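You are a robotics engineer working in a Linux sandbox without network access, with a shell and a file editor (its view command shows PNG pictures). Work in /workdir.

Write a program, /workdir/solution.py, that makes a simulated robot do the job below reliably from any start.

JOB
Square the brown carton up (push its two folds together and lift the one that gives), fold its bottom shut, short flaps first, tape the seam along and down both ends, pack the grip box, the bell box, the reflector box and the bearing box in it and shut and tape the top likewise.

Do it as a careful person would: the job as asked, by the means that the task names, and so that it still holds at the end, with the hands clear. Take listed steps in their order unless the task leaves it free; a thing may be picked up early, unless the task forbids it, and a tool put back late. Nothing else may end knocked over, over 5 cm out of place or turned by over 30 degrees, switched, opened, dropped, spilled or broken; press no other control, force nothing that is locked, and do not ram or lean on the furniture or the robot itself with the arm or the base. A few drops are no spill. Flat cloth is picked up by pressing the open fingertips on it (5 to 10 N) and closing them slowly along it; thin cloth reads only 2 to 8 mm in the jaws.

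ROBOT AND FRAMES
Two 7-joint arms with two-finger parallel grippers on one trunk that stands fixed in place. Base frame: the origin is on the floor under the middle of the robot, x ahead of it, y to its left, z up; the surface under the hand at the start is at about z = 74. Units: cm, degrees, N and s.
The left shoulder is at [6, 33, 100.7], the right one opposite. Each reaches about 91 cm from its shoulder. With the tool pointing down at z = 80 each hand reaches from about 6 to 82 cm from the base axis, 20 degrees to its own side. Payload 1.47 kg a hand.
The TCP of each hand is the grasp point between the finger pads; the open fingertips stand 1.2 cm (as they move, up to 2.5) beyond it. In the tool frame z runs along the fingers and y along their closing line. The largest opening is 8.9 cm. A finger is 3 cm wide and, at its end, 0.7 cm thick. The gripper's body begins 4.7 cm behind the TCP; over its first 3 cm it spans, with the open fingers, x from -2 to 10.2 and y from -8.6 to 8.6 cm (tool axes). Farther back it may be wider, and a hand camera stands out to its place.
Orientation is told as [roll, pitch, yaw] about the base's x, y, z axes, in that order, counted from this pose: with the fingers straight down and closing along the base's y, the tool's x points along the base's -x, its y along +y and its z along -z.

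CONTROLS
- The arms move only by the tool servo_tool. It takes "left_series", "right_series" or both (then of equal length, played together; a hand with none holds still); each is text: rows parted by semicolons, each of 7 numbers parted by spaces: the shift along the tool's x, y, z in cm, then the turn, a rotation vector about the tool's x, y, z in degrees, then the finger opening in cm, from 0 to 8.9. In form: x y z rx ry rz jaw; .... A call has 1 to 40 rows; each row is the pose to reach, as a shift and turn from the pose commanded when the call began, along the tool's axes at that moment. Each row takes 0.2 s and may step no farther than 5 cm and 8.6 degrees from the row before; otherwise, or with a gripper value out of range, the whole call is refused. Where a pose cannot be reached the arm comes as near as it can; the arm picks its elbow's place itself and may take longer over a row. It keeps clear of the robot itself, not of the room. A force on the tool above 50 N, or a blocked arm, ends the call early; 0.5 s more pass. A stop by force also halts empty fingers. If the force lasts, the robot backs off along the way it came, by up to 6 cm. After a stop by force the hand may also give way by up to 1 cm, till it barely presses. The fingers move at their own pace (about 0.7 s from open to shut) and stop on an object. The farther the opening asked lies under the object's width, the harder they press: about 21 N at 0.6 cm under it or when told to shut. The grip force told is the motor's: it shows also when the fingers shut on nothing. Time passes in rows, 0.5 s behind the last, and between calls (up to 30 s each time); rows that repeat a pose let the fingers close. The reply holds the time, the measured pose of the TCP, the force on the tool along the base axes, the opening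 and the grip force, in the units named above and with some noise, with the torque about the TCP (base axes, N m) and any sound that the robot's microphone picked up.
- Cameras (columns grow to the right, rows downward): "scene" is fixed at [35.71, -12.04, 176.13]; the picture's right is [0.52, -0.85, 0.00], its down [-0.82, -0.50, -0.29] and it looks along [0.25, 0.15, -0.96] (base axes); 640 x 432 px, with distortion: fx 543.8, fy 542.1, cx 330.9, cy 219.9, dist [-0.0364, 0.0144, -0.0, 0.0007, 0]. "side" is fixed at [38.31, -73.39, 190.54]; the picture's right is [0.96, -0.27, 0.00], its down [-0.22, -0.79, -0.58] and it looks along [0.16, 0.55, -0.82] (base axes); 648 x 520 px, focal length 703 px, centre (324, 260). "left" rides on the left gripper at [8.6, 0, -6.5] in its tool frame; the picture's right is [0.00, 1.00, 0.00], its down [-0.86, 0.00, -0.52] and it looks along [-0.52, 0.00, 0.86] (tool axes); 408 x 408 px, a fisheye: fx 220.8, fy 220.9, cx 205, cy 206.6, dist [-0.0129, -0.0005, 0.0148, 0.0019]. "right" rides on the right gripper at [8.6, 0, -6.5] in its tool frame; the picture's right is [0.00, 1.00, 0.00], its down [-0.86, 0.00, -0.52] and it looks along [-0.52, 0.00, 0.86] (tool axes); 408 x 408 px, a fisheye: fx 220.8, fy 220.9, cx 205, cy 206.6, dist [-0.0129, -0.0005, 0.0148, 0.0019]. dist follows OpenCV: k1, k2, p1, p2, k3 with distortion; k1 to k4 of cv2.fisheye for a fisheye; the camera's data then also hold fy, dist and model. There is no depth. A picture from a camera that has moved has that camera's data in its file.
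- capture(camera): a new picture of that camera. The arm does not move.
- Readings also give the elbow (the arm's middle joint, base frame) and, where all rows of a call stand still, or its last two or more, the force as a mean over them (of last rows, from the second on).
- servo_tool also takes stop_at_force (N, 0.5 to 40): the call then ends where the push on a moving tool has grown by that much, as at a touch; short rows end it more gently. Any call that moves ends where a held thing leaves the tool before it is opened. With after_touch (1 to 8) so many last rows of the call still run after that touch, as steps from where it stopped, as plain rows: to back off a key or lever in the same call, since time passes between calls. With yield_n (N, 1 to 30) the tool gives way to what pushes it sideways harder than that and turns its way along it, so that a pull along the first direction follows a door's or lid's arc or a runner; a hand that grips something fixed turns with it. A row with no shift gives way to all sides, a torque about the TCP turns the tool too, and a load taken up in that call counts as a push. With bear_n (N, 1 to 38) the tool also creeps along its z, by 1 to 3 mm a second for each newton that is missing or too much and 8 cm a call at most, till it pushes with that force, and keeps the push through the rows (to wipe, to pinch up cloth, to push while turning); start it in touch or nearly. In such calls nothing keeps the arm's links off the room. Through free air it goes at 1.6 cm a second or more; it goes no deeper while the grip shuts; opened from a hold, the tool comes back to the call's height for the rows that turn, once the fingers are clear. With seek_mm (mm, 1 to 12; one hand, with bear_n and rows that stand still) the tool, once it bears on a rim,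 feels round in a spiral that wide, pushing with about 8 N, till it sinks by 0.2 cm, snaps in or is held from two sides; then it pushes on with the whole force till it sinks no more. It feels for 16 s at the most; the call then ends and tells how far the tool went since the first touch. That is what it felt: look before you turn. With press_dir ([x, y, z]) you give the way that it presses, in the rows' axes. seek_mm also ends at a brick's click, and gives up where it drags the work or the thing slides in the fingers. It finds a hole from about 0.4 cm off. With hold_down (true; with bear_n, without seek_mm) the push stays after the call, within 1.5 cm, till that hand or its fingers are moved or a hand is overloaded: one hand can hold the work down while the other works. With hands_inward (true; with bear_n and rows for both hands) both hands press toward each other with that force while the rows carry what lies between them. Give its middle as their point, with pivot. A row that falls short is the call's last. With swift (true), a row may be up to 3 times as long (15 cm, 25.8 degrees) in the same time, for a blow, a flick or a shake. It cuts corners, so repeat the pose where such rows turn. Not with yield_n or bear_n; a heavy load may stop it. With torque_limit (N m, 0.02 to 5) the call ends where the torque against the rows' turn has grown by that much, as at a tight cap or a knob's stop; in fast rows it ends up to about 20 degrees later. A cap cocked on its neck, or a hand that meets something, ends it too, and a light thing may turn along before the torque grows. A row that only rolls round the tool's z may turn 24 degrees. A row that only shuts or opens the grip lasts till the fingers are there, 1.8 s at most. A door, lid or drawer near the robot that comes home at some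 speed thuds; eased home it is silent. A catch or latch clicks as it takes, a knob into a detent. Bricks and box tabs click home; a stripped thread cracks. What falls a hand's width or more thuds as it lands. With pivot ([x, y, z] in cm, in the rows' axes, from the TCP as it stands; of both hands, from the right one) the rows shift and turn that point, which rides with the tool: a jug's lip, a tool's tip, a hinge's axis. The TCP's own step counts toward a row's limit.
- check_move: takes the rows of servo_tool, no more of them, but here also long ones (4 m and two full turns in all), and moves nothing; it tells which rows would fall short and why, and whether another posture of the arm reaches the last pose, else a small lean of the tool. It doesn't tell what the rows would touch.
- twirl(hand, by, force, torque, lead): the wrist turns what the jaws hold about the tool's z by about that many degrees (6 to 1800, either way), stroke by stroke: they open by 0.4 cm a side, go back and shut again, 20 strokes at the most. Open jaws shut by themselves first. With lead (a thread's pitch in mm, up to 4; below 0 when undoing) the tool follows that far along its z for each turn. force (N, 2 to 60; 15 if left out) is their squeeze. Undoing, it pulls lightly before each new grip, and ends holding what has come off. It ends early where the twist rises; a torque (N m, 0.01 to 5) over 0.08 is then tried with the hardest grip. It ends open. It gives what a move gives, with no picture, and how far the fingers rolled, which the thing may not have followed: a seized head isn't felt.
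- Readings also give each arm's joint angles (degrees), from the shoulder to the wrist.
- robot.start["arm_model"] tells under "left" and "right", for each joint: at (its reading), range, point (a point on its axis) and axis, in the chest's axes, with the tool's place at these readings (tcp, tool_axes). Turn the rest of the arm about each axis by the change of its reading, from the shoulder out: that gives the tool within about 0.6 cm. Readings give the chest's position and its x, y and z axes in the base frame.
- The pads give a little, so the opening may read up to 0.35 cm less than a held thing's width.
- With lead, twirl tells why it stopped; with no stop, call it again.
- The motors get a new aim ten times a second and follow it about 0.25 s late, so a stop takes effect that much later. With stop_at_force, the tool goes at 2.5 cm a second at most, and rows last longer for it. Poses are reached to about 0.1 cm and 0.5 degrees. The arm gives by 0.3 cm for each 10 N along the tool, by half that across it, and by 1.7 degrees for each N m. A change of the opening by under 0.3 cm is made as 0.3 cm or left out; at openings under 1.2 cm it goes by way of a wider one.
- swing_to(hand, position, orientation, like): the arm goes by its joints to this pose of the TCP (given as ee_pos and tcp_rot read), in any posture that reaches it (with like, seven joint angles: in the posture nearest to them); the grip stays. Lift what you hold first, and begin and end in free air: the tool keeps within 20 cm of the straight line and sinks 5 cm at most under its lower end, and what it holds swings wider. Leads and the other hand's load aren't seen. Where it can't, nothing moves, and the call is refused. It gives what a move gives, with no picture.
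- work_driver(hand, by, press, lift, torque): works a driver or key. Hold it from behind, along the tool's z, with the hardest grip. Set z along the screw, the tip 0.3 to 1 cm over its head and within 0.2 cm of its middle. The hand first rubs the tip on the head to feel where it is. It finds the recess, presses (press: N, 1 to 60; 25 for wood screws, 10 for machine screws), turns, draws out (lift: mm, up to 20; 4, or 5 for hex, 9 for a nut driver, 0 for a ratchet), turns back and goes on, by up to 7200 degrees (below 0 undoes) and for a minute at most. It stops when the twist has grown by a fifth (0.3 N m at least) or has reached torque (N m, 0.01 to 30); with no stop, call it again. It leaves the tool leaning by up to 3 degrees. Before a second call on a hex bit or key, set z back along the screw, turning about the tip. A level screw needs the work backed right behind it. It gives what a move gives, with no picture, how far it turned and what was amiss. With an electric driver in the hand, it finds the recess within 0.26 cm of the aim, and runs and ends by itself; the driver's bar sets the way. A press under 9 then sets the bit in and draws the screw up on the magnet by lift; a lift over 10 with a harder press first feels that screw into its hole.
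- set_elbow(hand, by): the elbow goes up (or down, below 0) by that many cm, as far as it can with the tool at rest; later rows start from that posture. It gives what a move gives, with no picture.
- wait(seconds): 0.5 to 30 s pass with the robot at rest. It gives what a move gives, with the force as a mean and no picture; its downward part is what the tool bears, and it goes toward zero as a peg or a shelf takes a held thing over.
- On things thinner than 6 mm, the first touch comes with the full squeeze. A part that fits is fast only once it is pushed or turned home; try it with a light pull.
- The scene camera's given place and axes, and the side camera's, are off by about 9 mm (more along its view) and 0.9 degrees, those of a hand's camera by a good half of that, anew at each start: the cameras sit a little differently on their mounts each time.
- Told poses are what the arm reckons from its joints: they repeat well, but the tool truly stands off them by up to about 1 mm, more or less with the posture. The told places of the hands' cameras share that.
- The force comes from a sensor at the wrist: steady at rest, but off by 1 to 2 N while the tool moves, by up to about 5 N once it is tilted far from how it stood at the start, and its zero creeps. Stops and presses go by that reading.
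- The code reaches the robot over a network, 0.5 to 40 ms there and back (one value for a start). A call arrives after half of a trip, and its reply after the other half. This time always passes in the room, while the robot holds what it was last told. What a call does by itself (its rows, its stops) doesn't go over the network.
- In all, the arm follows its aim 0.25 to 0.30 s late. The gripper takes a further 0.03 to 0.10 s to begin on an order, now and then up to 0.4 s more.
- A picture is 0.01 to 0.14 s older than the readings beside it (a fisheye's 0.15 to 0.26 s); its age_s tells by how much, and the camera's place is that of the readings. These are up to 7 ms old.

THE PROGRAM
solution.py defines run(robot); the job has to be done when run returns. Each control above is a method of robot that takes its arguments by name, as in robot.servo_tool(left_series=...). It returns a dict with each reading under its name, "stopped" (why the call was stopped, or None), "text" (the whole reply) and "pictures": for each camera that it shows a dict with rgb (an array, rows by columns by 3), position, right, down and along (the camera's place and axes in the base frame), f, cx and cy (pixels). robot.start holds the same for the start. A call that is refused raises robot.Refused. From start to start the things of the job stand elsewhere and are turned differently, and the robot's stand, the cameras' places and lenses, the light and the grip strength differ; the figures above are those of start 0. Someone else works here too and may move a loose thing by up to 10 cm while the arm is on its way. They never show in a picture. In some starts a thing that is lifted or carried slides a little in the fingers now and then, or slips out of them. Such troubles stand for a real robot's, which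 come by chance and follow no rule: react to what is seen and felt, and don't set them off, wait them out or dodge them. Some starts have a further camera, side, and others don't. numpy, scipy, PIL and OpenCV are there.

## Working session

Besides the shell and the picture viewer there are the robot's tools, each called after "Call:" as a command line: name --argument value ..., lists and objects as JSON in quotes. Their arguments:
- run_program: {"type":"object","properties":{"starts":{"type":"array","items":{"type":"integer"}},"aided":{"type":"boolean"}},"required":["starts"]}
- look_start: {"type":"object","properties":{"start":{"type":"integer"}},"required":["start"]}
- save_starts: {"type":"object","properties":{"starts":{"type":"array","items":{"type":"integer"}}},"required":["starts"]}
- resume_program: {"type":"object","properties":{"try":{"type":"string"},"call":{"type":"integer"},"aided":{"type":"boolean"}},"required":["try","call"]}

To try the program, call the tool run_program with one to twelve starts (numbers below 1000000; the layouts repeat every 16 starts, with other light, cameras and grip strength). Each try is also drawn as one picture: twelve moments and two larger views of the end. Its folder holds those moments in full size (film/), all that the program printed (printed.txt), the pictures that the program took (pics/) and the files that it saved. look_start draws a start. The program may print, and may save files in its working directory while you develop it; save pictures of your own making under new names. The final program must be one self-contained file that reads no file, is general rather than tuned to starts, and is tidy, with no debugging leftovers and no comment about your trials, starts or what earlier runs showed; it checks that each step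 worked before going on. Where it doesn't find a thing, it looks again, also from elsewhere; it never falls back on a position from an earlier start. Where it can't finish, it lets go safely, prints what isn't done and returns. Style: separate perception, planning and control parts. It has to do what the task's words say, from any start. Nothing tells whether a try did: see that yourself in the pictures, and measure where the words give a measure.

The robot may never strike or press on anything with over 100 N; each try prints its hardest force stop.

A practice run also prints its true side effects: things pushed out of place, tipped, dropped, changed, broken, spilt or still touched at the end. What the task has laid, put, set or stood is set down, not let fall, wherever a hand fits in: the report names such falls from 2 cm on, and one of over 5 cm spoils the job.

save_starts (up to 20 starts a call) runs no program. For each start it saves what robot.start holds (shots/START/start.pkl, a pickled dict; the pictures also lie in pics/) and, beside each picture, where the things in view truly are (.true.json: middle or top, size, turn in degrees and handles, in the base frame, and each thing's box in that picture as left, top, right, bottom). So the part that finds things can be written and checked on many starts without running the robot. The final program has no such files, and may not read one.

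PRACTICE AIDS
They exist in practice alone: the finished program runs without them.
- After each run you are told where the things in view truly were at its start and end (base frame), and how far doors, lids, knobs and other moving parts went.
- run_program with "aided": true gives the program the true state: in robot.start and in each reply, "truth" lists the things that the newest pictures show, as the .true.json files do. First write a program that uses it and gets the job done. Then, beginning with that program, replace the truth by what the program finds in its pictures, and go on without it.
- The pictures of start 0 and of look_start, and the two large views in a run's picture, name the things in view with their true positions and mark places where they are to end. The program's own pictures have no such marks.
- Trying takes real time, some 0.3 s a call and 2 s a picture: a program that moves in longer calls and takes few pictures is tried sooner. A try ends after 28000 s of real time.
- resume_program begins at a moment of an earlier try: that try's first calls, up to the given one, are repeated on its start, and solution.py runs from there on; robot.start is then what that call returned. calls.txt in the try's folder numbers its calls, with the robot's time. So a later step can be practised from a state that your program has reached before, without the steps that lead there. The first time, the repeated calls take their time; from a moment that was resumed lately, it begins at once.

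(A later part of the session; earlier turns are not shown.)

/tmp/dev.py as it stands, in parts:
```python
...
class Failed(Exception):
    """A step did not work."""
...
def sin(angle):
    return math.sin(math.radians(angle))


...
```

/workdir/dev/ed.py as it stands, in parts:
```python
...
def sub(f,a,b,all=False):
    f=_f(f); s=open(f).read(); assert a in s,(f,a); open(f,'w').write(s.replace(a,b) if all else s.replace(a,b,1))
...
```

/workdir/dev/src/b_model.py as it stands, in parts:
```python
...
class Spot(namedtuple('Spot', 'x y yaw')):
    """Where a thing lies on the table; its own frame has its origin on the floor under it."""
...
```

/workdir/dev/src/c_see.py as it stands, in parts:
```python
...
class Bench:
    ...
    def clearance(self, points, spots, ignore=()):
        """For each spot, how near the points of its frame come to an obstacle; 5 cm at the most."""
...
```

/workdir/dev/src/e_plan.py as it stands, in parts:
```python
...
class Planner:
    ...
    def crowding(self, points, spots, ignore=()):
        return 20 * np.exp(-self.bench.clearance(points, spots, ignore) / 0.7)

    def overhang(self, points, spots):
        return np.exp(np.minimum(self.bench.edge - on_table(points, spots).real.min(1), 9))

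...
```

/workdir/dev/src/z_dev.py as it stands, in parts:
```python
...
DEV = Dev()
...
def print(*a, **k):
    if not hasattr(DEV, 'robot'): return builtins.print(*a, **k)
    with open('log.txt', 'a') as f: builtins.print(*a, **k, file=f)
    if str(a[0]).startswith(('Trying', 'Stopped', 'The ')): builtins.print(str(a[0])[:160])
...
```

```bash
cd /workdir; sed -n 1,400p dev/src/e_plan.py
```

```text
# ======================================================================================
# Planning: the hands' paths for each step
# ======================================================================================
# A plan maps the names of its stages to the poses of each hand in that stage. It is drawn up in the frame
# of the thing that is worked on. A carton's x runs along its long walls, to the end that the left hand takes.

def finger_length(jaw):
    """How far the fingertips stand beyond the TCP."""
    return math.sqrt(5.5 ** 2 - (jaw / 2 - 0.85) ** 2) - 2.95


def hand_points(jaw):
    """Points on the outside of a hand, in its tool frame."""
    tip, half = finger_length(jaw), jaw / 2
    link = [np.interp(jaw, (0, 5, 8.9), values) for values in ((5.1, 7.2, 8.4), (-3.7, -5.1, -6.8))]
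    side = [(x, half + y, tip + z) for x in (-1.5, 1.5) for y, z in ((0.7, 0), (1.3, -1.2), (1.3, -4.3))]
    side += [(-0.8, *link), (0.8, *link), (-2, 4.7, -4.7), (3.3, 4.7, -4.7), (-3.2, 4.5, -12), (3.7, 4.5, -12),
             (-5.6, 1.6, -8), (-5.6, 1.6, -10), (-5.6, 1.6, -12), (9.3, 1.3, -6.5), (11, 1.3, -8.3), (-3, 3, -18),
             (3, 3, -18), (-4, 4, -25), (4, 4, -25)]
    return np.vstack([side, np.multiply(side, [1, -1, 1])])


def touching(point, normal, R, jaw=0.0):
    """The pose in which the fingertips, centred over point, just touch the plane with that normal."""
    stand_off = 1.5 * abs(R[:, 0] @ normal) + (jaw / 2 + 0.65) * abs(R[:, 1] @ normal)
    return Pose(point + stand_off * normal - finger_length(jaw) * R[:, 2], R, jaw)


def leaning(toward, lean, camera):
    """Tool axes with the fingers down, the wrist leaning toward one side and the camera on another."""
    return axes_from(-Z * cos(lean) - toward * sin(lean), camera)


def tipped(pose, toward, angle):
    """The pose with its wrist tipped toward a side, about the pads."""
    R = rot(np.cross(Z, toward), angle) @ pose.R
    return Pose(pose.p + 1.5 * (pose.R[:, 2] - R[:, 2]), R, pose.jaw)


def both(pose_of, values):
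    """A stage with pose_of(hand, *value) for each hand and value."""
    return {hand: [pose_of(hand, *value) for value in values] for hand in HANDS}


def one(hand, **stages):
    """A plan for one hand."""
    return {name: {hand: poses} for name, poses in stages.items()}


def plan_at(spot, plan):
    return {name: {hand: [spot.pose(pose) for pose in poses] for hand, poses in stage.items()}
            for name, stage in plan.items()}


def paths_of(*plans):
    paths = {}
    for plan in plans:
        for stage in plan.values():
            for hand, poses in stage.items():
                paths.setdefault(hand, []).extend(poses)
    return paths


def offset(stage, shifts):
    return {hand: [shifted(pose, shifts[hand]) for pose in poses] for hand, poses in stage.items()}


def slide_plans(start, goal):
    """Two fingertips press on the flat carton and slide it from one spot to another (in the base frame)."""
    def plan(lean):
        def pose(hand, share, up):
            toward = heading(180 - 25 * SIDE[hand])
            point = start.toward(goal, share).point(vec(10 * SIDE[hand], 0, TABLE + 2 * CARD + up))
            return touching(point, Z, leaning(toward, lean, -toward))

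        return {'over': both(pose, [(0, 11)]), 'near': both(pose, [(0, 1.5)]), 'press': both(pose, [(0, 0)]),
                'slide': both(pose, [(k, 0) for k in np.linspace(0, 1, 13)]), 'away': both(pose, [(1, 9)])}

    return [plan(lean) for lean in (10, 22, 34)]


def edge_pose(edge, out, lean):
    """Closed fingers that lean outward, with the inner edge of their tips at this place."""
    R = leaning(out, lean, -Y)
    return Pose(edge + 0.65 * (out * cos(lean) - Z * sin(lean)) - finger_length(0) * R[:, 2], R, 0.0)


def stop_pose(fold, corner, push=0.0):
    """The left fingers as a stop at the carton's low fold; they lean away as the wall rises."""
    lean = np.interp(corner, (10, 30, 95), (4, 9, 45))
    height = np.interp(corner, (10, 30), (0.04, 0.12)) + 1.3 * sin(lean)
    return edge_pose(vec(fold + CARD * sin(min(corner, 90)) - push, 0, TABLE + height), X, lean)


def high_fold(fold, corner):
    return vec(fold - LONG - SHORT * cos(corner) - CARD * sin(corner), 0, TABLE + CARD + SHORT * sin(corner))


def lift_pose(fold, corner, push=0.0):
    """The right fingers against the fold that rises; at first their edge sits in the notch of its hinge."""
    below = np.interp(corner, (2, 30, 70), (0.07, 0.3, 1.2))
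    return edge_pose(high_fold(fold, corner) + X * (push + below * min(cos(corner), 0)) - Z * below, -X, 15)


def cradle_pose(fold, corner, down=0.0, inward=0.0):
    """The right fingers astride the fold that rises, so that they can take it on past square."""
    jaw, lean = 5.0, np.interp(corner, (100, 150), (25, 8))
    R = leaning(-X, lean, -Y)
    over = jaw / cos(lean) if corner < 90 - lean else jaw * (cos(lean) + sin(lean) * cos(corner) / sin(corner))
    tip = high_fold(fold, corner) + X * (max(over, 3.0) + inward) + Z * (CARD - down)
    return Pose(tip - jaw / 2 * (X * cos(lean) + Z * sin(lean)) - finger_length(jaw) * R[:, 2], R, jaw)


OPENING_SHIFT = 11.0


def opening_plan(rise=0.0, squeeze=1.8):
    """Pushes the flat carton's folds together and lifts the right one, while both move to the right."""
    def pose(hand, corner, push, up=0.0):
        fold = FOLD - OPENING_SHIFT * (1 - cos(min(corner, 90)))
        if hand == 'left':
            return shifted(stop_pose(fold, corner, push), up * Z)
        return shifted(lift_pose(fold, corner, push), (up + rise) * Z)

    def arc(corners):
        return both(pose, [(c, np.interp(c, (8, 15, 25, 70), (squeeze, 0.6, 0.2, 0))) for c in corners])

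    back = [lift_pose(FOLD - OPENING_SHIFT, corner) for corner in steps(100, 30, 7)]
    return {'over': both(pose, [(2, -0.9, 11)]), 'near': both(pose, [(2, -0.9, 2)]), 'down': both(pose, [(2, -0.9)]),
            'push': both(pose, [(2, 1.0)]), 'give': arc([*steps(2, 20, 0.75), *steps(20, 44, 4)]),
            'undo': both(pose, [(corner, 0.6) for corner in steps(44, 2, 4)]), 'raise': arc(steps(44, 100, 4)),
            'ease': {'right': back},
            'away': {'left': [shifted(pose('left', 100, -2), 10 * Z)], 'right': [shifted(back[-1], 9 * Z - 2 * X)]}}


def overbend_plan(fold, corner):
    """Bends the half open carton well past square, so that it springs back to square."""
    def pose(hand, angle):
        down = np.interp(angle, (50, 95, 110, 135), (0, 0.5, 0.5, 0.3))
        return stop_pose(fold, angle) if hand == 'left' else cradle_pose(fold, angle, down)

    def beside(gap, up):
        return {'left': [shifted(stop_pose(fold, corner, -gap), up * Z)],
                'right': [cradle_pose(fold, corner, -up, -gap)]}

    last = cradle_pose(fold, 88, -0.2)
    return {'over': beside(1.5, 10), 'near': beside(1.5, 3), 'down': beside(1, 0),
            'raise': both(pose, [(c,) for c in [corner, *steps(corner, 95, 4)]]),
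            'leave': {'left': [shifted(pose('left', 95), shift) for shift in (vec(3, 0, 2), vec(9, 0, 16))]},
            'bend': {'right': [pose('right', c) for c in steps(95, 136, 4)]},
            'ease': {'right': [cradle_pose(fold, c, -0.2) for c in steps(132, 88, 4)]},
            'away': {'right': [shifted(last, 8 * Z - 4 * X)]}}


def squeeze_plans(blocks, attitude, out, half, grasp, firsts, cameras, angle=90, way=(HERE,) * 19):
    """For each hand, its plans to squeeze the carton, turn it about the line between the hands and carry it a way.

    out is the left wall's normal and grasp a point of the carton on that line. A hand stands tilt degrees
    off the line, at first toward the direction that lies first degrees round from straight up.
    """
    def plan(hand, tilt, first, camera):
        def pose(step, gap, up):
            turn = rot(out, angle * step / last)
            normal, lean, axes = out * SIDE[hand], rot(out, first) @ turn @ Z, turn @ attitude
            R = axes_from(-normal * cos(tilt) - lean * sin(tilt), camera * lean)
            tips = (rest_height(blocks, axes) + up) * Z + axes @ grasp + normal * (half + gap)
            return way[step].pose(Pose(tips - finger_length(5) * R[:, 2] - 1.5 * camera * R[:, 0], R, 5.0))

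        return one(hand, over=[pose(0, 3, 10)], near=[pose(0, 2, 0)], squeeze=[pose(0, -0.6, 0)],
                   turn=[pose(step, -0.6, 1.0) for step in range(len(way))],
                   lower=[pose(last, -0.6, 0)], loose=[pose(last, 2, 0)], away=[pose(last, 4, 10)])

    last = len(way) - 1
    return [[plan(hand, tilt, first, camera) for tilt in (35, 45) for first in firsts for camera in cameras[hand]]
            for hand in HANDS]


def stand_up_plans():
    cameras = dict.fromkeys(HANDS, [-1])
    return squeeze_plans(carton_blocks(90), LYING, X, LONG / 2 + CARD, 0 * Z, (-45, -57, -66), cameras)


def flip_plans(attitude):
    """A quarter turn for the carton with one end shut; on its way, its open end points to the robot."""
    grasp, cameras = -2.2 * Z * (attitude is ON_END), {'left': [-1, 1], 'right': [-1]}
    return squeeze_plans(carton_blocks(90, (90,) * 4), attitude, -Y, SHORT / 2 + CARD, grasp, (-50, -62, -72), cameras)


def carry_plans(carton, way):
    """Carries the carton by its long walls along these spots (in the base frame)."""
    blocks, cameras = carton_blocks(90, lower=(carton.lower_flaps,) * 4), dict.fromkeys(HANDS, [-1])
    return squeeze_plans(blocks, carton.attitude, -Y, SHORT / 2 + CARD, 0 * Z, (0, -25, -45), cameras, 0, way)


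def flap_pose(hinge, out, R, angle, radius=4.8, gap=0.0, inside=False):
    """Closed fingertips on a flap that has turned inward by angle about its hinge."""
    normal = (out * cos(angle) + Z * sin(angle)) * (-1 if inside else 1)
    return touching(hinge + (Z * cos(angle) - out * sin(angle)) * radius + normal * (CARD / 2 + gap), normal, R)


def folding_plan(pose, start, end, back):
    """Both hands take their flaps from start to end and let them come back; pose(hand, angle, radius, gap)."""
    ease = both(pose, [(angle,) for angle in steps(end, back, 8)])
    return {'over': both(pose, [(start, 11, 2.5)]), 'near': both(pose, [(start, 4.8, 1.8)]),
            'fold': both(pose, [(angle,) for angle in steps(start - 15, end, 5)]), 'ease': ease,
            'away': {hand: [shifted(poses[-1], 8 * Z)] for hand, poses in ease.items()}}


def short_flap_plans(middle):
    """Bends the short flaps far in, so that they rest level. The first plan is for a carton that stands
    crosswise; in the others the right hand reaches over it to the far flap."""
    def plan(leans, twists, aside):
        def pose(hand, angle, *more):
            out = X * SIDE[hand]
            R = leaning(out, np.interp(angle, (0, 90, 150), leans[hand]), rot(Z, twists[hand]) @ out)
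            R = rot(X, aside * SIDE[hand]) @ R
            return flap_pose(out * (LONG + CARD) / 2 + Z * (middle + SHORT_HINGE), out, R, angle, *more)
        return folding_plan(pose, 0, 151, 70)

    return [plan(dict.fromkeys(HANDS, (20, 25, 20)), dict.fromkeys(HANDS, 0), 0),
            *[plan({'left': (25, 32, 22), 'right': leans}, {'left': 30, 'right': 0}, 8)
              for leans in ((-12, 0, 0), (-22, -5, -5), (-32, -10, -10))]]


def long_hinge(hand, middle):
    out = -Y * SIDE[hand]
    return out * (SHORT + CARD) / 2 + Z * (middle + LONG_HINGE), out


def long_flap_plans(middle, start):
    def plan(toward):
        def pose(hand, *more):
            hinge, out = long_hinge(hand, middle)
            return flap_pose(hinge, out, axes_from(-Z - 0.9 * out - toward[hand] * X, -X), *more)
        return folding_plan(pose, start, 95, 35)

    return [plan({'left': left, 'right': right}) for left, right in ((0, 0), (0.45, 0), (0.3, 0.3))]


def flare_plans(middle):
    """Bends the long flaps outward, which gives a hand room inside the carton."""
    def plan(toward):
        def pose(hand, angle, radius=5.5, gap=0.0):
            hinge, out = long_hinge(hand, middle)
            return flap_pose(hinge, out, axes_from(-Z - 0.5 * out - toward[hand] * X, -X), angle, radius, gap, True)
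        ease = both(pose, [(angle,) for angle in steps(-105, -35, 8)])
        return {'over': both(pose, [(0, 11, 1.6)]), 'near': both(pose, [(0, 5.5, 2.3)]),
                'fold': both(pose, [(angle,) for angle in steps(20, -105, 5)]), 'ease': ease,
                'away': {hand: [shifted(poses[-1], 8 * Z)] for hand, poses in ease.items()}}

    return [plan({'left': left, 'right': right}) for left, right in ((0, 0), (0.4, 0), (0.3, 0.3))]


def haul_plan(path, jaw, rise):
    """The right hand shuts on a thing at the first of these poses, takes it through them and opens at the last."""
    def opened(pose, back):
        return Pose(pose.p - back * pose.R[:, 2], pose.R, jaw)

    return one('right', over=[opened(path[0], rise)], down=[opened(path[0], 0)], slide=path,
               away=[opened(path[-1], 0), opened(path[-1], rise)])


def carton_haul_plans(carton, way):
    """Slides the standing carton along these spots (in the base frame) by its open long flap on the right."""
    hinge, out = long_hinge('right', carton.middle)
    along = Z * cos(carton.right_flap) - out * sin(carton.right_flap)
    grasp = Pose(hinge + along * (FLAP - 1.4), axes_from(-along, -X), 0.0)
    return [haul_plan([spot.pose(grasp) for spot in way], 4.5, 7)]


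# The plans for a gun that has strayed are all drawn up in the base frame.

def gun_drag_plans(way, lie, shoulder):
    """The right hand's shut fingertips press on the gun's roll and slide it along these spots."""
    def plan(lean, turn):
        def pose(spot, up):
            toward = unit(level(shoulder - way[0].point(lie.top)))
            return touching(spot.point(lie.top + up * Z), Z, leaning(toward, lean, rot(Z, turn) @ -toward))

        return one('right', over=[pose(way[0], 16)], near=[pose(way[0], 1.0)], press=[pose(way[0], 0.1)],
                   slide=[pose(spot, 0.1) for spot in way], away=[pose(way[-1], 16)])

    return [plan(lean, turn) for lean in (25, 40) for turn in (0, 40, -40)]


def handle_grasps(lie):
    return [Pose(lie.handle, leaning(-X, lean, camera), 0.0) for lean, camera in ((0, -X), (8, X), (20, -X), (20, X))]


def gun_haul_plans(way, lie):
    return [haul_plan([spot.pose(grasp) for spot in way], 8.0, 17) for grasp in handle_grasps(lie)]


def gun_toppling_plans(spot):
    """Tips the gun that stands on its edge past its balance, so that it comes to lie hub up."""
    rim, turns = vec(0, -GUN_HEIGHT / 2, TABLE), [rot(X, angle) for angle in range(0, 45, 5)]
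    return [haul_plan([spot.pose(Pose(rim + R @ (grasp.p - rim), R @ grasp.R, 0.0)) for R in turns], 6.0, 17)
            for grasp in handle_grasps(ON_EDGE)]


def gun_turning_plans(start, goal):
    """Turns the gun that lies hub down over, from one spot to another.

    It swivels in the pads as the end of its handle is raised, is spun round as it hangs, and is laid down likewise.
    """
    def plan(first, spin):
        def pose(share, angle, lean=35, up=0.0):
            R = leaning(-X, lean, X) @ rot(Z, first + spin * share)
            pads = vec(ROLLER[0] + ROLLER_RADIUS, 0, TABLE + up) + rot(Y, angle) @ vec(-27, 0, 2.3 + 1.1 * share)
            return start.toward(goal, share).pose(Pose(pads - 1.3 * R[:, 2], R, 0.0))

        return haul_plan([*[pose(0, angle) for angle in range(0, 60, 5)], *[pose(k / 6, 55, 0, 7) for k in range(7)],
                          *[pose(1, angle, min(50, 35 + angle / 2)) for angle in range(65, -5, -5)]], 5.0, 17)

    return [plan(first, spin) for first in (0, 180) for spin in (180, -180)]


def hold_plan(top, along, toward, jaw):
    """The left hand's open fingertips press both long flaps flat, its wrist leaning toward one side."""
    R = leaning(toward, 48, -toward)
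    over, near, press = (touching(vec(along, 0, top + up) - toward, Z, R, jaw) for up in (11, 5.5, -1.7))
    return one('left', over=[over], near=[near], press=[press],
               away=[shifted(near, toward * 3 - 2 * Y), shifted(over, toward * 3 - 10 * Y)])


def first_hold_plans(top):
    """The fingers stand wide enough to land on the flaps while these still gape."""
    return [hold_plan(top, 5.5, heading(angle), 6.3 / cos(angle)) for angle in (-25, 0, -42, 20)]


def second_hold_plans(top):
    return [hold_plan(top, -2.6, heading(angle), 6.0) for angle in (-65, -45, -85)]


# The right hand takes the gun by the front of its handle and at a slant, which gives the pads most leverage.
GRASP = Pose(vec(4.6, 0, 3.1), axes_from(-Z, X) @ rot(Y, 25), 0.0)
GUN_POINTS = np.array([(x + r * cos(a), y + r * sin(a), z) for x, y, r in ((*HUB[:2], ROLL_RADIUS), (*ROLLER[:2], 1.2))
                       for a in range(0, 360, 45) for z in (0, GUN_HEIGHT)])
FIRST_PITCH, LAST_PITCHES = 72, (28, 34, 40)
HELD_GUN = (GUN_POINTS - GRASP.p) @ GRASP.R


def holding(axes, point, place):
    """The hand's pose when the gun has these axes and this point of it is at that place."""
    return Pose(place + axes @ (GRASP.p - point), axes @ GRASP.R, 0.0)


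def slipped(pose, slip):
    """The hand's pose that makes up for the gun's slip: its shift and its pitch, in its own axes."""
    axes = pose.R @ GRASP.R.T @ rot(Y, -slip[3])
    return Pose(pose.p - axes @ slip[:3], axes @ GRASP.R, pose.jaw)


def rolling_axes(pitch):
    """The gun's axes as it is drawn along x, its handle leading and pitch degrees up."""
    return axes_from(Y, -X * cos(pitch) - Z * sin(pitch))


def gun_plans():
    """Takes the gun and tips it up about the rim of its roller; held flat, it would twist out of the pads."""
    def plan(swivel, share):
        turn = turn_between(np.eye(3), rot(Z, 180 + swivel) @ rolling_axes(35))
        foot, tipping = level(ROLLER), []
        for k in np.linspace(0, share, 17):
            axes = turned(np.eye(3), k * turn)
            rise = ROLLER_RADIUS * math.hypot(*axes[2, :2]) - 0.2 * (k > 0)
            tipping.append(holding(axes, foot, foot + Z * (TABLE + rise)))
        grasp = tipping[0]._replace(jaw=5.0)
        return one('right', over=[shifted(grasp, -16 * grasp.R[:, 2])], near=[shifted(grasp, -5 * grasp.R[:, 2])],
                   down=[grasp], tip=tipping, away=[shifted(tipping[-1], 9 * Z - 3 * X)])

    return [plan(swivel, share) for swivel, share in ((0, 0.75), (-15, 0.72), (15, 0.75), (-30, 0.68), (-45, 0.66),
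                                                      (-30, 0.6))]


Station = namedtuple('Station', 'centre normal pitch push')


def tape_track(top, last_pitch):
    """The roller's stations in four stretches: up the far end, along the seam, off its edge and down the near end.

    It pushes less on the ends, where more would prise the gun out of the jaws.
    """
    def station(along, height, angle, pitch, push):
        normal = vec(sin(angle), 0, cos(angle))
        return Station(vec(along, 0, top - 0.5 + height) + 1.8 * normal, normal, pitch, push)

    end = LONG / 2 - 0.25
    first = [station(-end, height, -90, FIRST_PITCH, 5.2) for height in np.linspace(-5, 0, 7)]
    first += [station(-end, 0, angle, FIRST_PITCH, 5.8) for angle in (-65, -40, -20)]
    first += [station(along, 0, 0, FIRST_PITCH, 7.5) for along in (-end, -8, -6, -4)]
    seam = [station(along, 0, 0, np.interp(along, (-4, 8), (FIRST_PITCH, last_pitch)), 6.5)
            for along in range(-2, 9, 2)]
    edge = [station(along, 0, 0, last_pitch, 6.0) for along in (9, 11.8)]
    edge += [station(end + 0.9, -0.1, 90, last_pitch, 0)]
    last = [station(end - 0.1, height, 90, last_pitch, 5.2) for height in np.linspace(-0.3, -5.1, 7)]
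    return first, seam, edge, last
```

```bash
cd /workdir; python dev/mk3.py from=060_start94:6 stop=7; sed -n 400,736p dev/src/e_plan.py | grep -n "def \|^class " ; grep -n "gun_return" -A32 dev/src/e_plan.py | head -60; sed -n 185,215p runs/060_start94/calls.txt | cut -c1-160
```

```text
try 060_start94 call 196
ok 2559 lines
3:def roller_pose(centre, pitch):
7:def roller_give(pitch):
13:def tape_plans(top):
14:    def plan(last_pitch):
34:def box_pose(box, tilt, floor, jaw):
40:def pick_plan(box, tilt, spot, toward, aside, lean):
50:def put_plan(box, tilt, roll, place):
52:    def pose(up, jaw=0.0):
61:def room_inside(poses):
70:def push_plans(thing, home):
75:    def plan(lean, roll):
76:        def pose(x, up):
91:def free_places(box, packed):
93:    def cost(place):
105:def put_choices(box, tilt, places):
107:    def tightness(plan):
119:def inside_view():
131:def swept(poses, held=None):
137:def key_poses(plan, hand, leave_out=()):
142:def berth(points, size, spots):
150:class Planner:
153:    def __init__(self, models, bench):
156:    def crowding(self, points, spots, ignore=()):
159:    def overhang(self, points, spots):
162:    def cost(self, plan, spots, held=None, ignore=()):
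168:        def spare(hand, poses):
179:    def least(self, plans, spots, **more):
183:    def cheapest(self, costs, plans_of):
196:    def rank(self, plans, spot, then=(), **more):
201:    def choose(self, plans, spot, **more):
205:    def _search(self, cost, low, high):
214:    def opening_spot(self, flat, slack):
224:        def cost(spots):
239:    def work_spot(self, near, spots_of):
250:        def cost(spots):
266:    def _takings(self, spot, cartons):
272:    def taking(self, spot, carton, then):
277:    def gun_return(self, spot, lie, home):
283:        def way_to(end):
300:    def _picks(self, box, tilt, spot, cartons):
312:    def _packings(self, box, spot, packed, cartons):
321:    def packing(self, box, spot, packed, carton):
330:    def way(self, start, goal, outline, bend, ignore=()):
676:    def gun_return(self, spot, lie, home):
677-        """The next plan for a stray gun on its way home, and the spot that it leads to.
678-
679-        The gun is dragged nearer if its handle is out of reach, hauled home by that, and there turned hub up.
680-        It may have pushed the board aside, which a hand that drags it stays in front of.
681-        """
682-        def way_to(end):
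683-            return self.way(spot, end, lie.outline(), 9, ['tape gun'])
684-
685-        aside, turn = (0, 0) if lie is HUB_UP else (3.5, 0) if lie is HUB_DOWN else (6, 21)
686-        spot, goal = spot.facing(home.yaw, 360), Spot(*home.point(aside * Y)[:2], home.yaw + turn)
687-        if lie is not HUB_UP and spot.apart(goal) < 4:
688-            plans = gun_turning_plans(spot, home) if lie is HUB_DOWN else gun_toppling_plans(spot)
689-            return self.choose(plans, HERE, ignore=['tape gun']), home
690-        try:
691-            return self.choose(gun_haul_plans(way_to(goal), lie), HERE, ignore=['tape gun']), goal
692-        except Failed:
693-            if lie.top is None:
694-                raise
695-        nearer = Spot(*(spot.centre + home.point(5 * X) - spot.point(lie.top))[:2], spot.yaw)
696-        plans = gun_drag_plans(way_to(nearer), lie, self.models['right'].shoulder)
697-        return self.choose(plans, HERE, ignore=['tape gun', 'board']), nearer
698-
699-    def _picks(self, box, tilt, spot, cartons):
700-        """The ways to pick a box up at this tilt, each after its costs for these spots of the carton."""
701-        toward = level(self.models['left'].shoulder - spot.centre)
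702-        for turn in range(0, 360, 90 if box.size[0] == box.size[1] else 180):
703-            turned_spot, options = spot._replace(yaw=spot.yaw + turn), []
704-            for aside, lean in itertools.product((0, -0.6, 0.6), (0, 6, 12)):
705-                plan = pick_plan(box, tilt, turned_spot, toward, aside, lean)
706-                cost = self.cost(plan, HERE, ignore=['tray', box.name])[0]
707-                options.append((cost + 0.12 * lean + 4 * abs(aside), plan))
708-            cost, plan = min(options, key=lambda option: option[0])
185 456.3 s servo_tool
186 457.9 s servo_tool
187 460.9 s servo_tool
188 463.9 s servo_tool
189 465.9 s servo_tool
190 468.0 s servo_tool
191 470.4 s servo_tool
192 472.8 s swing_to
193 476.3 s swing_to
194 478.4 s servo_tool
195 478.5 s capture
196 478.6 s capture
197 481.5 s servo_tool
198 483.4 s swing_to
199 486.2 s servo_tool
200 486.2 s capture
201 488.1 s servo_tool
202 489.9 s swing_to
203 493.4 s servo_tool
204 493.4 s capture
205 496.7 s servo_tool
206 498.0 s swing_to
207 500.9 s servo_tool
208 501.0 s capture
209 504.8 s servo_tool
210 507.2 s swing_to
211 510.2 s servo_tool
212 510.3 s capture
213 513.8 s servo_tool
214 515.9 s swing_to
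215 518.4 s swing_to
```

Call:
resume_program --try "060_start94" --call 196 --aided true

```text
start 94: the program ran to its end; ended at 636 s after 75 calls; force stops 0; side effects: none; picture: runs/067_start94/film.png
truly, at the start (base frame, cm): grip box middle [65.0, 16.5, 75.9], turned -90.0 degrees; brown carton inside top [54.2, -13.0, 81.3], turned -90.0 degrees; bell box middle [52.0, 16.5, 76.4], turned -90.0 degrees; reflector box middle [52.0, 7.2, 75.7], turned -90.0 degrees; bearing box middle [64.5, 7.2, 75.9], turned -90.0 degrees; brown carton back bottom flap middle [50.1, -27.0, 75.1], turned to 0.0 degrees (shut 90.0, open 0.0); brown carton front bottom flap middle [50.1, -13.0, 74.2], turned to 0.0 degrees (shut 90.0, open 0.0); brown carton right bottom flap middle [50.5, -30.0, 74.4], turned to -0.0 degrees (shut 90.0, open 0.0); brown carton left bottom flap middle [50.5, -10.0, 74.8], turned to 0.0 degrees (shut 90.0, open 0.0); brown carton back wall middle [58.5, -27.0, 75.1], turned to 178.0 degrees (shut 90.0, open 0.0); brown carton right wall middle [58.5, -30.0, 74.4], turned to 2.0 degrees (shut 90.0, open 0.0); brown carton left wall middle [58.5, -10.0, 74.8], turned to 2.0 degrees (shut 90.0, open 0.0); black spares tray middle [59.5, 12.0, 74.7], turned -90.0 degrees; brown carton back top flap middle [66.8, -27.0, 75.1], turned to 0.0 degrees (shut 90.0, open 0.0); brown carton right top flap middle [66.5, -30.0, 74.4], turned to -0.0 degrees (shut 90.0, open 0.0); brown carton front top flap middle [66.8, -13.0, 74.2], turned to 0.0 degrees (shut 90.0, open 0.0)
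truly, at the end (base frame, cm): brown carton middle [17.8, -60.1, 14.5], turned 45.0 degrees; grip box middle [65.0, 16.5, 75.9], turned -90.0 degrees; bell box middle [52.0, 16.5, 76.4], turned -90.0 degrees; reflector box middle [52.0, 7.2, 75.7], turned -90.0 degrees; bearing box middle [64.5, 7.2, 75.9], turned -90.0 degrees; black spares tray middle [59.5, 12.0, 74.7], turned -90.0 degrees
truly, parts that move: brown carton back bottom flap turns from 90 (shut) to 0 (open) degrees: 0 at the start, 0 to 90.4 on the way, 52.8 at the end; brown carton front bottom flap turns from 90 (shut) to 0 (open) degrees: 0 at the start, -0.4 to 89 on the way, 54.1 at the end; brown carton right bottom flap turns from 90 (shut) to 0 (open) degrees: -0 at the start, -0 to 146.2 on the way, 88.7 at the end; brown carton left bottom flap turns from 90 (shut) to 0 (open) degrees: 0 at the start, 0 to 147.4 on the way, 88.7 at the end; brown carton back wall turns from 90 (shut) to 0 (open) degrees: 178 at the start, 45 to 178 on the way, 87.4 at the end; brown carton right wall turns from 90 (shut) to 0 (open) degrees: 2 at the start, 2 to 135 on the way, 92.6 at the end; brown carton left wall turns from 90 (shut) to 0 (open) degrees: 2 at the start, 2 to 135 on the way, 87.3 at the end; brown carton back top flap turns from 90 (shut) to 0 (open) degrees: 0 at the start, -0.2 to 5.7 on the way, 0.2 at the end
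Stopped: the carton is not found. Not done: tape the bottom, turn the carton over, spread the top flaps, pack the grip box, pack the bell box, pack the reflecto
```

View /workdir/runs/067_start94/film.png

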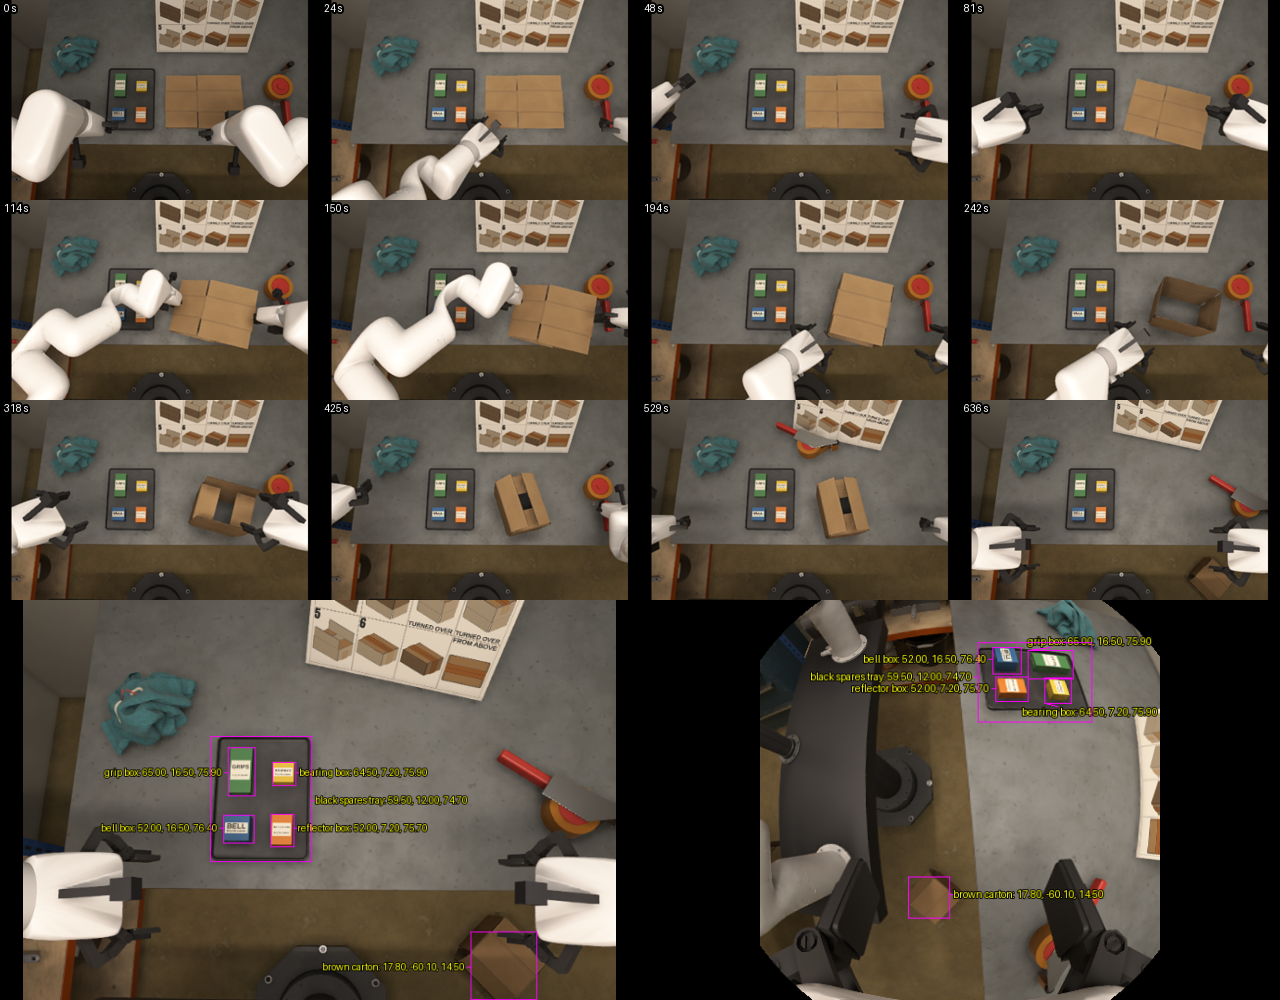

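```bash
cd /workdir; cut -c1-260 runs/067_start94/log.txt | head -70; cat runs/067_start94/printed.txt | head; sed -n 190,275p runs/067_start94/calls.txt | cut -c1-100 | paste -sd' ' | fold -w 200
```

```text
=== 6 tape the bottom: call 196 clock 478.6 cpu 1
  carton
     [ 52.9 -16.9 191.8  93.   53.   52.5] 0.94 221
     TRUE [52.7, -16.9, 90.1] 12.0 bbf=53 btf=2 bw=93 fbf=52 ftf=-1 lbf=89 ltf=0 lw=87 rbf=89 rw=87
  find tape gun [ 51.3 -54.7   0.1   0. ] 0.0 0 
  find tape gun [ 51.3 -54.7   0.1   0. ] 0.0 0 
  find tape gun [ 51.3 -54.7   0.1   0. ] 0.0 0 
  find tape gun [ 74.9 -15.7  81.2   1. ] 0.12 44 
  find tape gun [ 99.9  -4.8 122.9   0. ] 0.16 19 
  find tape gun [  92.4    5.5 -117.8    1. ] 0.81 201 
  find tape gun [  92.6    5.7 -118.9    1. ] 0.8 110 TRUE [92.4, 5.3, 76.1] -119.0 tilt 176
  costs [132870.1 133612.  132179.  133612.2] chose None 100
  costs [18.6 28.4 18.8  2.2 20.7  3.2] chose 3 2.2
    press 12 [11.9] [0.]
    press 12 [11.] [0.42]
    press 12 [7.4] [0.8]
    press 12 [5.6] [1.06]
    press 12 [3.1] [1.26]
    press 12 [2.9] [1.37]
    press 12 [1.9] [1.47]
    press 12 [1.6] [1.53]
    slid [ 0.3 -0.1  0. ] [-2.8  0.7 23.8] [ 0.03 -0.16  0.08]
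  carton
     [ 37.9 -26.9 176.8  86.2  53.4  48.9] 0.08 13
     TRUE [23.8, -33.3, 78.7] -67.0 bbf=53 btf=0 bw=87 fbf=54 ftf=1 lbf=89 ltf=0 lw=87 rbf=89 rtf=1 rw=93
  carton
     [ 52.9 -16.9 191.8  93.   53.   52.5] 0.00 0
     TRUE [14.8, -57.1, 7.4] 45.0 bbf=53 btf=0 bw=87 fbf=54 ftf=1 lbf=89 ltf=0 lw=87 rbf=89 rtf=1 rw=93
  carton
     [ 40.    8.6 180.   88.1  55.1  36.3] 0.14 25
     TRUE [14.8, -57.1, 7.4] 45.0 bbf=53 btf=0 bw=87 fbf=54 ftf=1 lbf=89 ltf=0 lw=87 rbf=89 rtf=1 rw=93
Stopped: the carton is not found. Not done: tape the bottom, turn the carton over, spread the top flaps, pack the grip box, pack the bell box, pack the reflector box, pack the bearing box, fold the short top flaps, fold the long top flaps, tape the top.
Stopped: the carton is not found. Not done: tape the bottom, turn the carton over, spread the top flaps, pack the grip box, pack the bell box, pack the reflecto
190 468.0 s servo_tool 191 470.4 s servo_tool 192 472.8 s swing_to 193 476.3 s swing_to 194 478.4 s servo_tool 195 478.5 s capture 196 478.6 s capture 197 481.2 s servo_tool 198 482.0 s swing_to 199 4
82.8 s swing_to 200 485.8 s servo_tool 201 485.9 s capture 202 485.9 s capture 203 488.8 s servo_tool 204 490.7 s swing_to 205 493.5 s servo_tool 206 493.5 s capture 207 495.5 s servo_tool 208 497.4 s
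 swing_to 209 500.8 s servo_tool 210 500.8 s capture 211 505.1 s servo_tool 212 506.3 s swing_to 213 510.1 s servo_tool 214 510.1 s capture 215 514.0 s servo_tool 216 516.5 s swing_to 217 519.3 s serv
o_tool 218 519.3 s capture 219 523.1 s servo_tool 220 525.3 s swing_to 221 528.6 s swing_to 222 530.8 s servo_tool 223 530.8 s capture 224 530.9 s capture 225 534.1 s servo_tool 226 535.1 s swing_to 2
27 536.0 s swing_to 228 538.0 s servo_tool 229 538.1 s capture 230 538.1 s capture 231 541.0 s servo_tool 232 542.2 s swing_to 233 545.6 s servo_tool 234 545.6 s capture 235 550.0 s servo_tool 236 552
.0 s swing_to 237 555.2 s servo_tool 238 562.0 s servo_tool 239 563.5 s servo_tool 240 565.1 s servo_tool 241 566.7 s servo_tool 242 568.1 s servo_tool 243 569.5 s servo_tool 244 570.9 s servo_tool 24
5 572.3 s servo_tool 246 573.7 s servo_tool 247 582.3 s servo_tool 248 591.0 s servo_tool 249 594.4 s servo_tool 250 595.6 s servo_tool 251 598.6 s servo_tool 252 600.5 s servo_tool 253 603.5 s swing_
to 254 610.4 s swing_to 255 612.6 s servo_tool 256 612.7 s capture 257 612.7 s capture 258 615.5 s servo_tool 259 616.8 s swing_to 260 618.0 s swing_to 261 620.8 s servo_tool 262 620.9 s capture 263 6
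20.9 s capture 264 624.5 s servo_tool 265 626.1 s swing_to 266 628.6 s swing_to 267 630.9 s servo_tool 268 631.0 s capture 269 631.0 s capture 270 634.2 s servo_tool 271 636.0 s servo_tool
```

```bash
cd /workdir; sed -n 526,606p dev/src/e_plan.py; sed -n 720,736p dev/src/e_plan.py; grep -n "class Bench" -A105 dev/src/c_see.py
```

```text
SHUT_SIZE, FLARED_SIZE = vec(LONG + 0.7, SHORT + 0.7, 20), vec(LONG + 0.7, SHORT + 0.7 + 2 * FLAP * sin(FLARE), 14)


def swept(poses, held=None):
    """Points on a hand at these poses, and on what it carries (given in its tool frame)."""
    return np.vstack([pose.p + part @ pose.R.T for pose in poses for part in (hand_points(pose.jaw), held)
                      if part is not None])


def key_poses(plan, hand, leave_out=()):
    return [pose for name, stage in plan.items() if name not in leave_out
            for poses in [stage.get(hand, [])] for pose in poses[:0:-4] + poses[:1]]


def berth(points, size, spots):
    """The cost of the points' nearness to a carton of this size, for each of its spots."""
    spots, points = np.atleast_2d(spots), points[points[:, 2] < TABLE + size[2] + 1]
    local = (points[:, :2] @ [1, 1j] - spots[:, :2] @ [[1], [1j]]) * np.exp(-1j * np.radians(spots[:, 2:]))
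    apart = np.maximum(np.abs(local.real) - size[0] / 2, np.abs(local.imag) - size[1] / 2).min(1, initial=5)
    return 10 * np.exp(-np.maximum(apart, -3) / 0.7)


class Planner:
    """Weighs plans by the arms' reach and by how near they come to other things."""

    def __init__(self, models, bench):
        self.models, self.bench = models, bench

    def crowding(self, points, spots, ignore=()):
        return 20 * np.exp(-self.bench.clearance(points, spots, ignore) / 0.7)

    def overhang(self, points, spots):
        return np.exp(np.minimum(self.bench.edge - on_table(points, spots).real.min(1), 9))

    def cost(self, plan, spots, held=None, ignore=()):
        """The plan's cost at each of the spots; high over the work, a hand may fall a little short."""
        spots = np.atleast_2d(np.asarray(spots, float))
        turns = Rotation.from_euler('z', spots[:, 2:], degrees=True).as_matrix()
        total = np.zeros(len(spots))

        def spare(hand, poses):
            places, pointing = (np.einsum('nij,mj->nmi', turns, part)
                                for part in ([pose.p for pose in poses], [pose.R[:, 2] for pose in poses]))
            return self.models[hand].spare(places + level(spots)[:, None], pointing).min(1)

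        for hand in paths_of(plan):
            poses, working = key_poses(plan, hand), key_poses(plan, hand, ('over', 'away'))
            reach = np.minimum(spare(hand, working), spare(hand, poses) + 3)
            total += 6 * np.exp(-np.maximum(reach, -12) / 1.2) + self.crowding(swept(poses, held), spots, ignore)
        return total

    def least(self, plans, spots, **more):
        """The cost of the best of the plans at each spot; the earlier ones are preferred."""
        return np.min([self.cost(plan, spots, **more) + 0.1 * i for i, plan in enumerate(plans)], 0)

    def cheapest(self, costs, plans_of):
        """The number of the cheapest option, counting the joints' strain over its plans in the base frame."""
        best, least = None, 100
        for i in np.argsort(costs)[:30]:
            if costs[i] < least:
                strain = sum(self.models[hand].posture(path)[1] for hand, path in paths_of(*plans_of(i)).items())
                if strain < 40 and costs[i] + strain < least:
                    best, least = i, costs[i] + strain
        print('  costs', np.round(costs, 1) if len(costs) < 14 else '', 'chose', best, round(least, 1))  #DEV
        if best is None:
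            raise Failed('it is out of reach')
        return best

    def rank(self, plans, spot, then=(), **more):
        """The number of the best of the plans at a spot, with those that the hands follow after it."""
        costs = [self.cost(plan, spot, **more)[0] + 0.1 * i for i, plan in enumerate(plans)]
        return self.cheapest(costs, lambda i: (plan_at(spot, plans[i]), *then))

    def choose(self, plans, spot, **more):
        """The best of the plans, in the base frame."""
        return plan_at(spot, plans[self.rank(plans, spot, **more)])

    def _search(self, cost, low, high):
        """The spot of least cost within these bounds, by ever finer grids."""
        best, half = np.add(low, high) / 2, np.subtract(high, low) / 2
    def packing(self, box, spot, packed, carton):
        """The best plans to pick a box up (in the base frame) and to put it in (in the carton's)."""
        options = list(self._packings(box, spot, packed, carton.spot))
        if not options:
            raise Failed('there is no room for it')
        best = self.cheapest([costs[0] for costs, *_ in options],
                             lambda i: (options[i][1], plan_at(carton.spot, options[i][2])))
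        return options[best][1:]

    def way(self, start, goal, outline, bend, ignore=()):
        """Spots by which a thing with this outline is slid and turned from start to goal, clear of other things."""
        shares = np.linspace(0, 1, 16)[:, None]
        ways = [start + shares ** [late, late, 1] * np.subtract(goal, start) + np.sin(np.pi * shares) * bend * aside
                for late in (1, 3, 0.4) for aside in (0 * Y, -Y, Y, -X, X)]
        costs = [(self.crowding(outline, way, ignore) + self.overhang(outline, way)).sum() + 0.15 * i
                 for i, way in enumerate(ways)]
        return [Spot(*spot) for spot in ways[np.argmin(costs)]]
331:class Bench:
332-    """A map of the table: its front edge, and for each kind of obstacle its height and the distance to it."""
333-
334-    CELL, CORNER, SIZE = 0.5, vec(20, -90), (190, 310)
335-
336-    def __init__(self, pictures, carton):
337-        """The flat carton, which lies at this spot in the pictures, is left out."""
338-        self.ground = np.dstack([np.moveaxis(np.indices(self.SIZE), 0, -1) * self.CELL + self.CORNER,
339-                                 np.full(self.SIZE, TABLE)])
340-        rgb, nearest = np.ones(self.SIZE + (3,), np.float32), np.full(self.SIZE, np.inf)
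341-        for picture in pictures:
342-            pixels = picture.project(self.ground)
343-            distance = np.linalg.norm(self.ground - picture.frame()[0], axis=-1)
344-            better = picture.clear(pixels) & (distance < nearest)
345-            rgb[better], nearest[better] = sample(picture.rgb, pixels)[better], distance[better]
346-        _, saturation, value = np.moveaxis(cv2.cvtColor(rgb, cv2.COLOR_RGB2HSV), -1, 0)
347-        bare = np.isfinite(nearest) & (saturation < 0.2) & (value > 0.65) & (value < 1.5)
348-        rows = cv2.erode(bare.astype(np.uint8), np.ones((5, 1))).argmax(0) - 2
349-        self.edge = self.CORNER[0] + self.CELL * np.median(rows[np.abs(self.ground[0, :, 1] - carton.y) < 35])
350-        local = (self.ground - carton.centre) @ rot(Z, carton.yaw)
351-        rest = (np.isfinite(nearest) & (self.ground[..., 0] > self.edge + 1.5)
352-                & np.any(np.abs(local[..., :2]) > [FOLD + 1.5, LONG_HINGE + FLAP + 1.5], -1))
353-        self.layers = {}
354-        self.value = np.minimum(value, 1.1)
355-        self._lay('board', 30, self._hulls(rest & (value > 1.5) & (saturation < 0.25)
356-                                           & (self.ground[..., 0] > self.edge + 28)), 1)
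357-        self.coloured = rest & (saturation > 0.3) & (value >= 0.55)
358-        self.rgb = rgb  #DEV
359-
360-    def _hulls(self, mask):
361-        filled = np.zeros(self.SIZE, np.uint8)
362-        for blob in cv2.findContours(mask.astype(np.uint8), cv2.RETR_EXTERNAL, cv2.CHAIN_APPROX_SIMPLE)[0]:
363-            if cv2.boundingRect(blob)[2] * self.CELL > 16:
364-                cv2.fillConvexPoly(filled, cv2.convexHull(blob), 1)
365-        return filled
366-
367-    def _lay(self, name, height, mask, least):
368-        mask = cv2.morphologyEx(mask.astype(np.uint8), cv2.MORPH_OPEN, np.ones((least, least)))
369-        outside, inside = (cv2.distanceTransform(part, cv2.DIST_L2, cv2.DIST_MASK_PRECISE) for part in (1 - mask, mask))
370-        self.layers[name] = height, np.clip((outside - inside + mask) * self.CELL, -3, 99)
371-
372-    def note(self, name, height, mask):
373-        """Enters a known thing, which then no longer counts among the unknown coloured ones."""
374-        self._lay(name, height, mask, 1)
375-        self.coloured &= self.layers[name][1] > 3.5
376-        self._lay('other things', 7, self.coloured, 5)
377-
378-    def _under(self, spot, size):
379-        return np.all(np.abs((self.ground - spot.centre) @ rot(Z, spot.yaw))[..., :2] < size[:2] / 2, -1)
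380-
381-    def note_box(self, box, spot):
382-        self.note(box.name, box.size[2] + 0.4, self._under(spot, box.size))
383-
384-    def note_gun(self, spot, lie):
385-        discs = [np.linalg.norm(self.ground - spot.point(vec(x, y, TABLE)), axis=-1) < r for x, y, r in lie.discs]
386-        self.note('tape gun', GUN_HEIGHT, np.any(discs, 0))
387-
388-    def note_carton(self, carton):
389-        self._lay('carton', 2 * (carton.middle - TABLE) + 5, self._under(carton.spot, vec(LONG + 1, SHORT + 1)), 1)
390-
391-    def note_tray(self, near):
392-        """Finds the dark tray by its rim, within a few cm of a place, and enters it."""
393-        grid = np.meshgrid(*[np.arange(-8, 8.1, 0.5)] * 2, np.arange(0, 180, 3))
394-        spots = np.stack(grid, -1).reshape(-1, 3) + level(near)
395-        inner, outer = (self.value[self._cells(rectangle(*TRAY + margin), spots)].mean(1) for margin in (-1.2, 2.4))
396-        spot = Spot(*spots[np.argmax(outer - inner)])
397-        self._lay('tray', 1.4, self._under(spot, TRAY), 1)
398-        self._lay('tray rim', 1.4, self._under(spot, TRAY) & ~self._under(spot, TRAY - 1.6), 1)
399-
400-    def _cells(self, points, spots):
401-        """The cells under the points of each spot's frame."""
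402-        places = on_table(points, spots) - complex(*self.CORNER)
403-        return tuple(np.clip(part / self.CELL + 0.5, 0, size - 1).astype(int)
404-                     for part, size in zip((places.real, places.imag), self.SIZE))
405-
406-    def forget(self, name):
407-        self.layers.pop(name, None)
408-
409-    def clearance(self, points, spots, ignore=()):
410-        """For each spot, how near the points of its frame come to an obstacle; 5 cm at the most."""
411-        least = np.full(len(spots), 5.0)
412-        for name, (height, distance) in self.layers.items():
413-            near = points[points[:, 2] < TABLE + height + 5]
414-            if len(near) and name not in ignore:
415-                beside, above = distance[self._cells(near, spots)], near[:, 2] - TABLE - height
416-                apart = np.hypot(np.maximum(beside, 0), np.maximum(above, 0)) + np.minimum(np.maximum(beside, above), 0)
417-                least = np.minimum(least, apart.min(1))
418-        return least
```

```bash
cd /workdir; cat > /tmp/e1.py <<'EOF'
exec(open('/workdir/dev/ed.py').read())
sub('e_plan.py', '''        shares = np.linspace(0, 1, 16)[:, None]
        ways = [start + shares ** [late, late, 1] * np.subtract(goal, start) + np.sin(np.pi * shares) * bend * aside
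                for late in (1, 3, 0.4) for aside in (0 * Y, -Y, Y, -X, X)]
        costs = [(self.crowding(outline, way, ignore) + self.overhang(outline, way)).sum() + 0.15 * i
                 for i, way in enumerate(ways)]
        return [Spot(*spot) for spot in ways[np.argmin(costs)]]''', '''        def spares_carton(way):
            gaps = self.bench.clearance(outline, way, set(self.bench.layers) - {'carton'})
            return gaps.min() > min(gaps[0], 2) - 0.5

        shares = np.linspace(0, 1, 16)[:, None]
        ways = [start + shares ** [*late, 1] * np.subtract(goal, start) + np.sin(np.pi * shares) * bend * aside
                for late in ((1, 1), (3, 3), (0.4, 0.4), (3, 0.5), (0.5, 3)) for aside in (0 * Y, -Y, Y, -X, X)]
        ways = list(filter(spares_carton, ways))
        if not ways:
            raise Failed('the carton is in the way')
        costs = [(self.crowding(outline, way, ignore) + self.overhang(outline, way)).sum() + 0.15 * i
                 for i, way in enumerate(ways)]
        print('  way', len(ways), np.argmin(costs), np.round(ways[np.argmin(costs)][::3, :2]).tolist())  #DEV
        return [Spot(*spot) for spot in ways[np.argmin(costs)]]''')
EOF
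python /tmp/e1.py; cd /workdir; python dev/mk3.py from=060_start94:6 stop=7
```

```text
try 060_start94 call 196
ok 2567 lines
```

Call:
resume_program --try "060_start94" --call 196 --aided true

```text
start 94: the program ran to its end; ended at 629 s after 74 calls; force stops 0; side effects: none; picture: runs/068_start94/film.png
truly, at the start (base frame, cm): grip box middle [65.0, 16.5, 75.9], turned -90.0 degrees; brown carton inside top [54.2, -13.0, 81.3], turned -90.0 degrees; bell box middle [52.0, 16.5, 76.4], turned -90.0 degrees; reflector box middle [52.0, 7.2, 75.7], turned -90.0 degrees; bearing box middle [64.5, 7.2, 75.9], turned -90.0 degrees; brown carton back bottom flap middle [50.1, -27.0, 75.1], turned to 0.0 degrees (shut 90.0, open 0.0); brown carton front bottom flap middle [50.1, -13.0, 74.2], turned to 0.0 degrees (shut 90.0, open 0.0); brown carton right bottom flap middle [50.5, -30.0, 74.4], turned to -0.0 degrees (shut 90.0, open 0.0); brown carton left bottom flap middle [50.5, -10.0, 74.8], turned to 0.0 degrees (shut 90.0, open 0.0); brown carton back wall middle [58.5, -27.0, 75.1], turned to 178.0 degrees (shut 90.0, open 0.0); brown carton right wall middle [58.5, -30.0, 74.4], turned to 2.0 degrees (shut 90.0, open 0.0); brown carton left wall middle [58.5, -10.0, 74.8], turned to 2.0 degrees (shut 90.0, open 0.0); black spares tray middle [59.5, 12.0, 74.7], turned -90.0 degrees; brown carton back top flap middle [66.8, -27.0, 75.1], turned to 0.0 degrees (shut 90.0, open 0.0); brown carton right top flap middle [66.5, -30.0, 74.4], turned to -0.0 degrees (shut 90.0, open 0.0); brown carton front top flap middle [66.8, -13.0, 74.2], turned to 0.0 degrees (shut 90.0, open 0.0)
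truly, at the end (base frame, cm): brown carton middle [11.9, -33.9, 14.5], turned -50.0 degrees; grip box middle [65.0, 16.5, 75.9], turned -90.0 degrees; bell box middle [52.0, 16.5, 76.4], turned -90.0 degrees; reflector box middle [52.0, 7.2, 75.7], turned -90.0 degrees; bearing box middle [64.5, 7.2, 75.9], turned -90.0 degrees; black spares tray middle [59.5, 12.0, 74.7], turned -90.0 degrees
truly, parts that move: brown carton back bottom flap turns from 90 (shut) to 0 (open) degrees: 0 at the start, 0 to 77.4 on the way, 77.4 at the end; brown carton front bottom flap turns from 90 (shut) to 0 (open) degrees: 0 at the start, 0 to 70.2 on the way, 52 at the end; brown carton right bottom flap turns from 90 (shut) to 0 (open) degrees: -0 at the start, -0 to 89.3 on the way, 89.3 at the end; brown carton left bottom flap turns from 90 (shut) to 0 (open) degrees: 0 at the start, 0 to 89.3 on the way, 89.3 at the end; brown carton back wall turns from 90 (shut) to 0 (open) degrees: 178 at the start, 92.7 to 178 on the way, 92.7 at the end; brown carton right wall turns from 90 (shut) to 0 (open) degrees: 2 at the start, 2 to 87.3 on the way, 87.3 at the end; brown carton left wall turns from 90 (shut) to 0 (open) degrees: 2 at the start, 2 to 87.3 on the way, 87.3 at the end; brown carton back top flap turns from 90 (shut) to 0 (open) degrees: 0 at the start, 0 to 3.6 on the way, 0.1 at the end
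Stopped: the carton is not found. Not done: tape the bottom, turn the carton over, spread the top flaps, pack the grip box, pack the bell box, pack the reflecto
```

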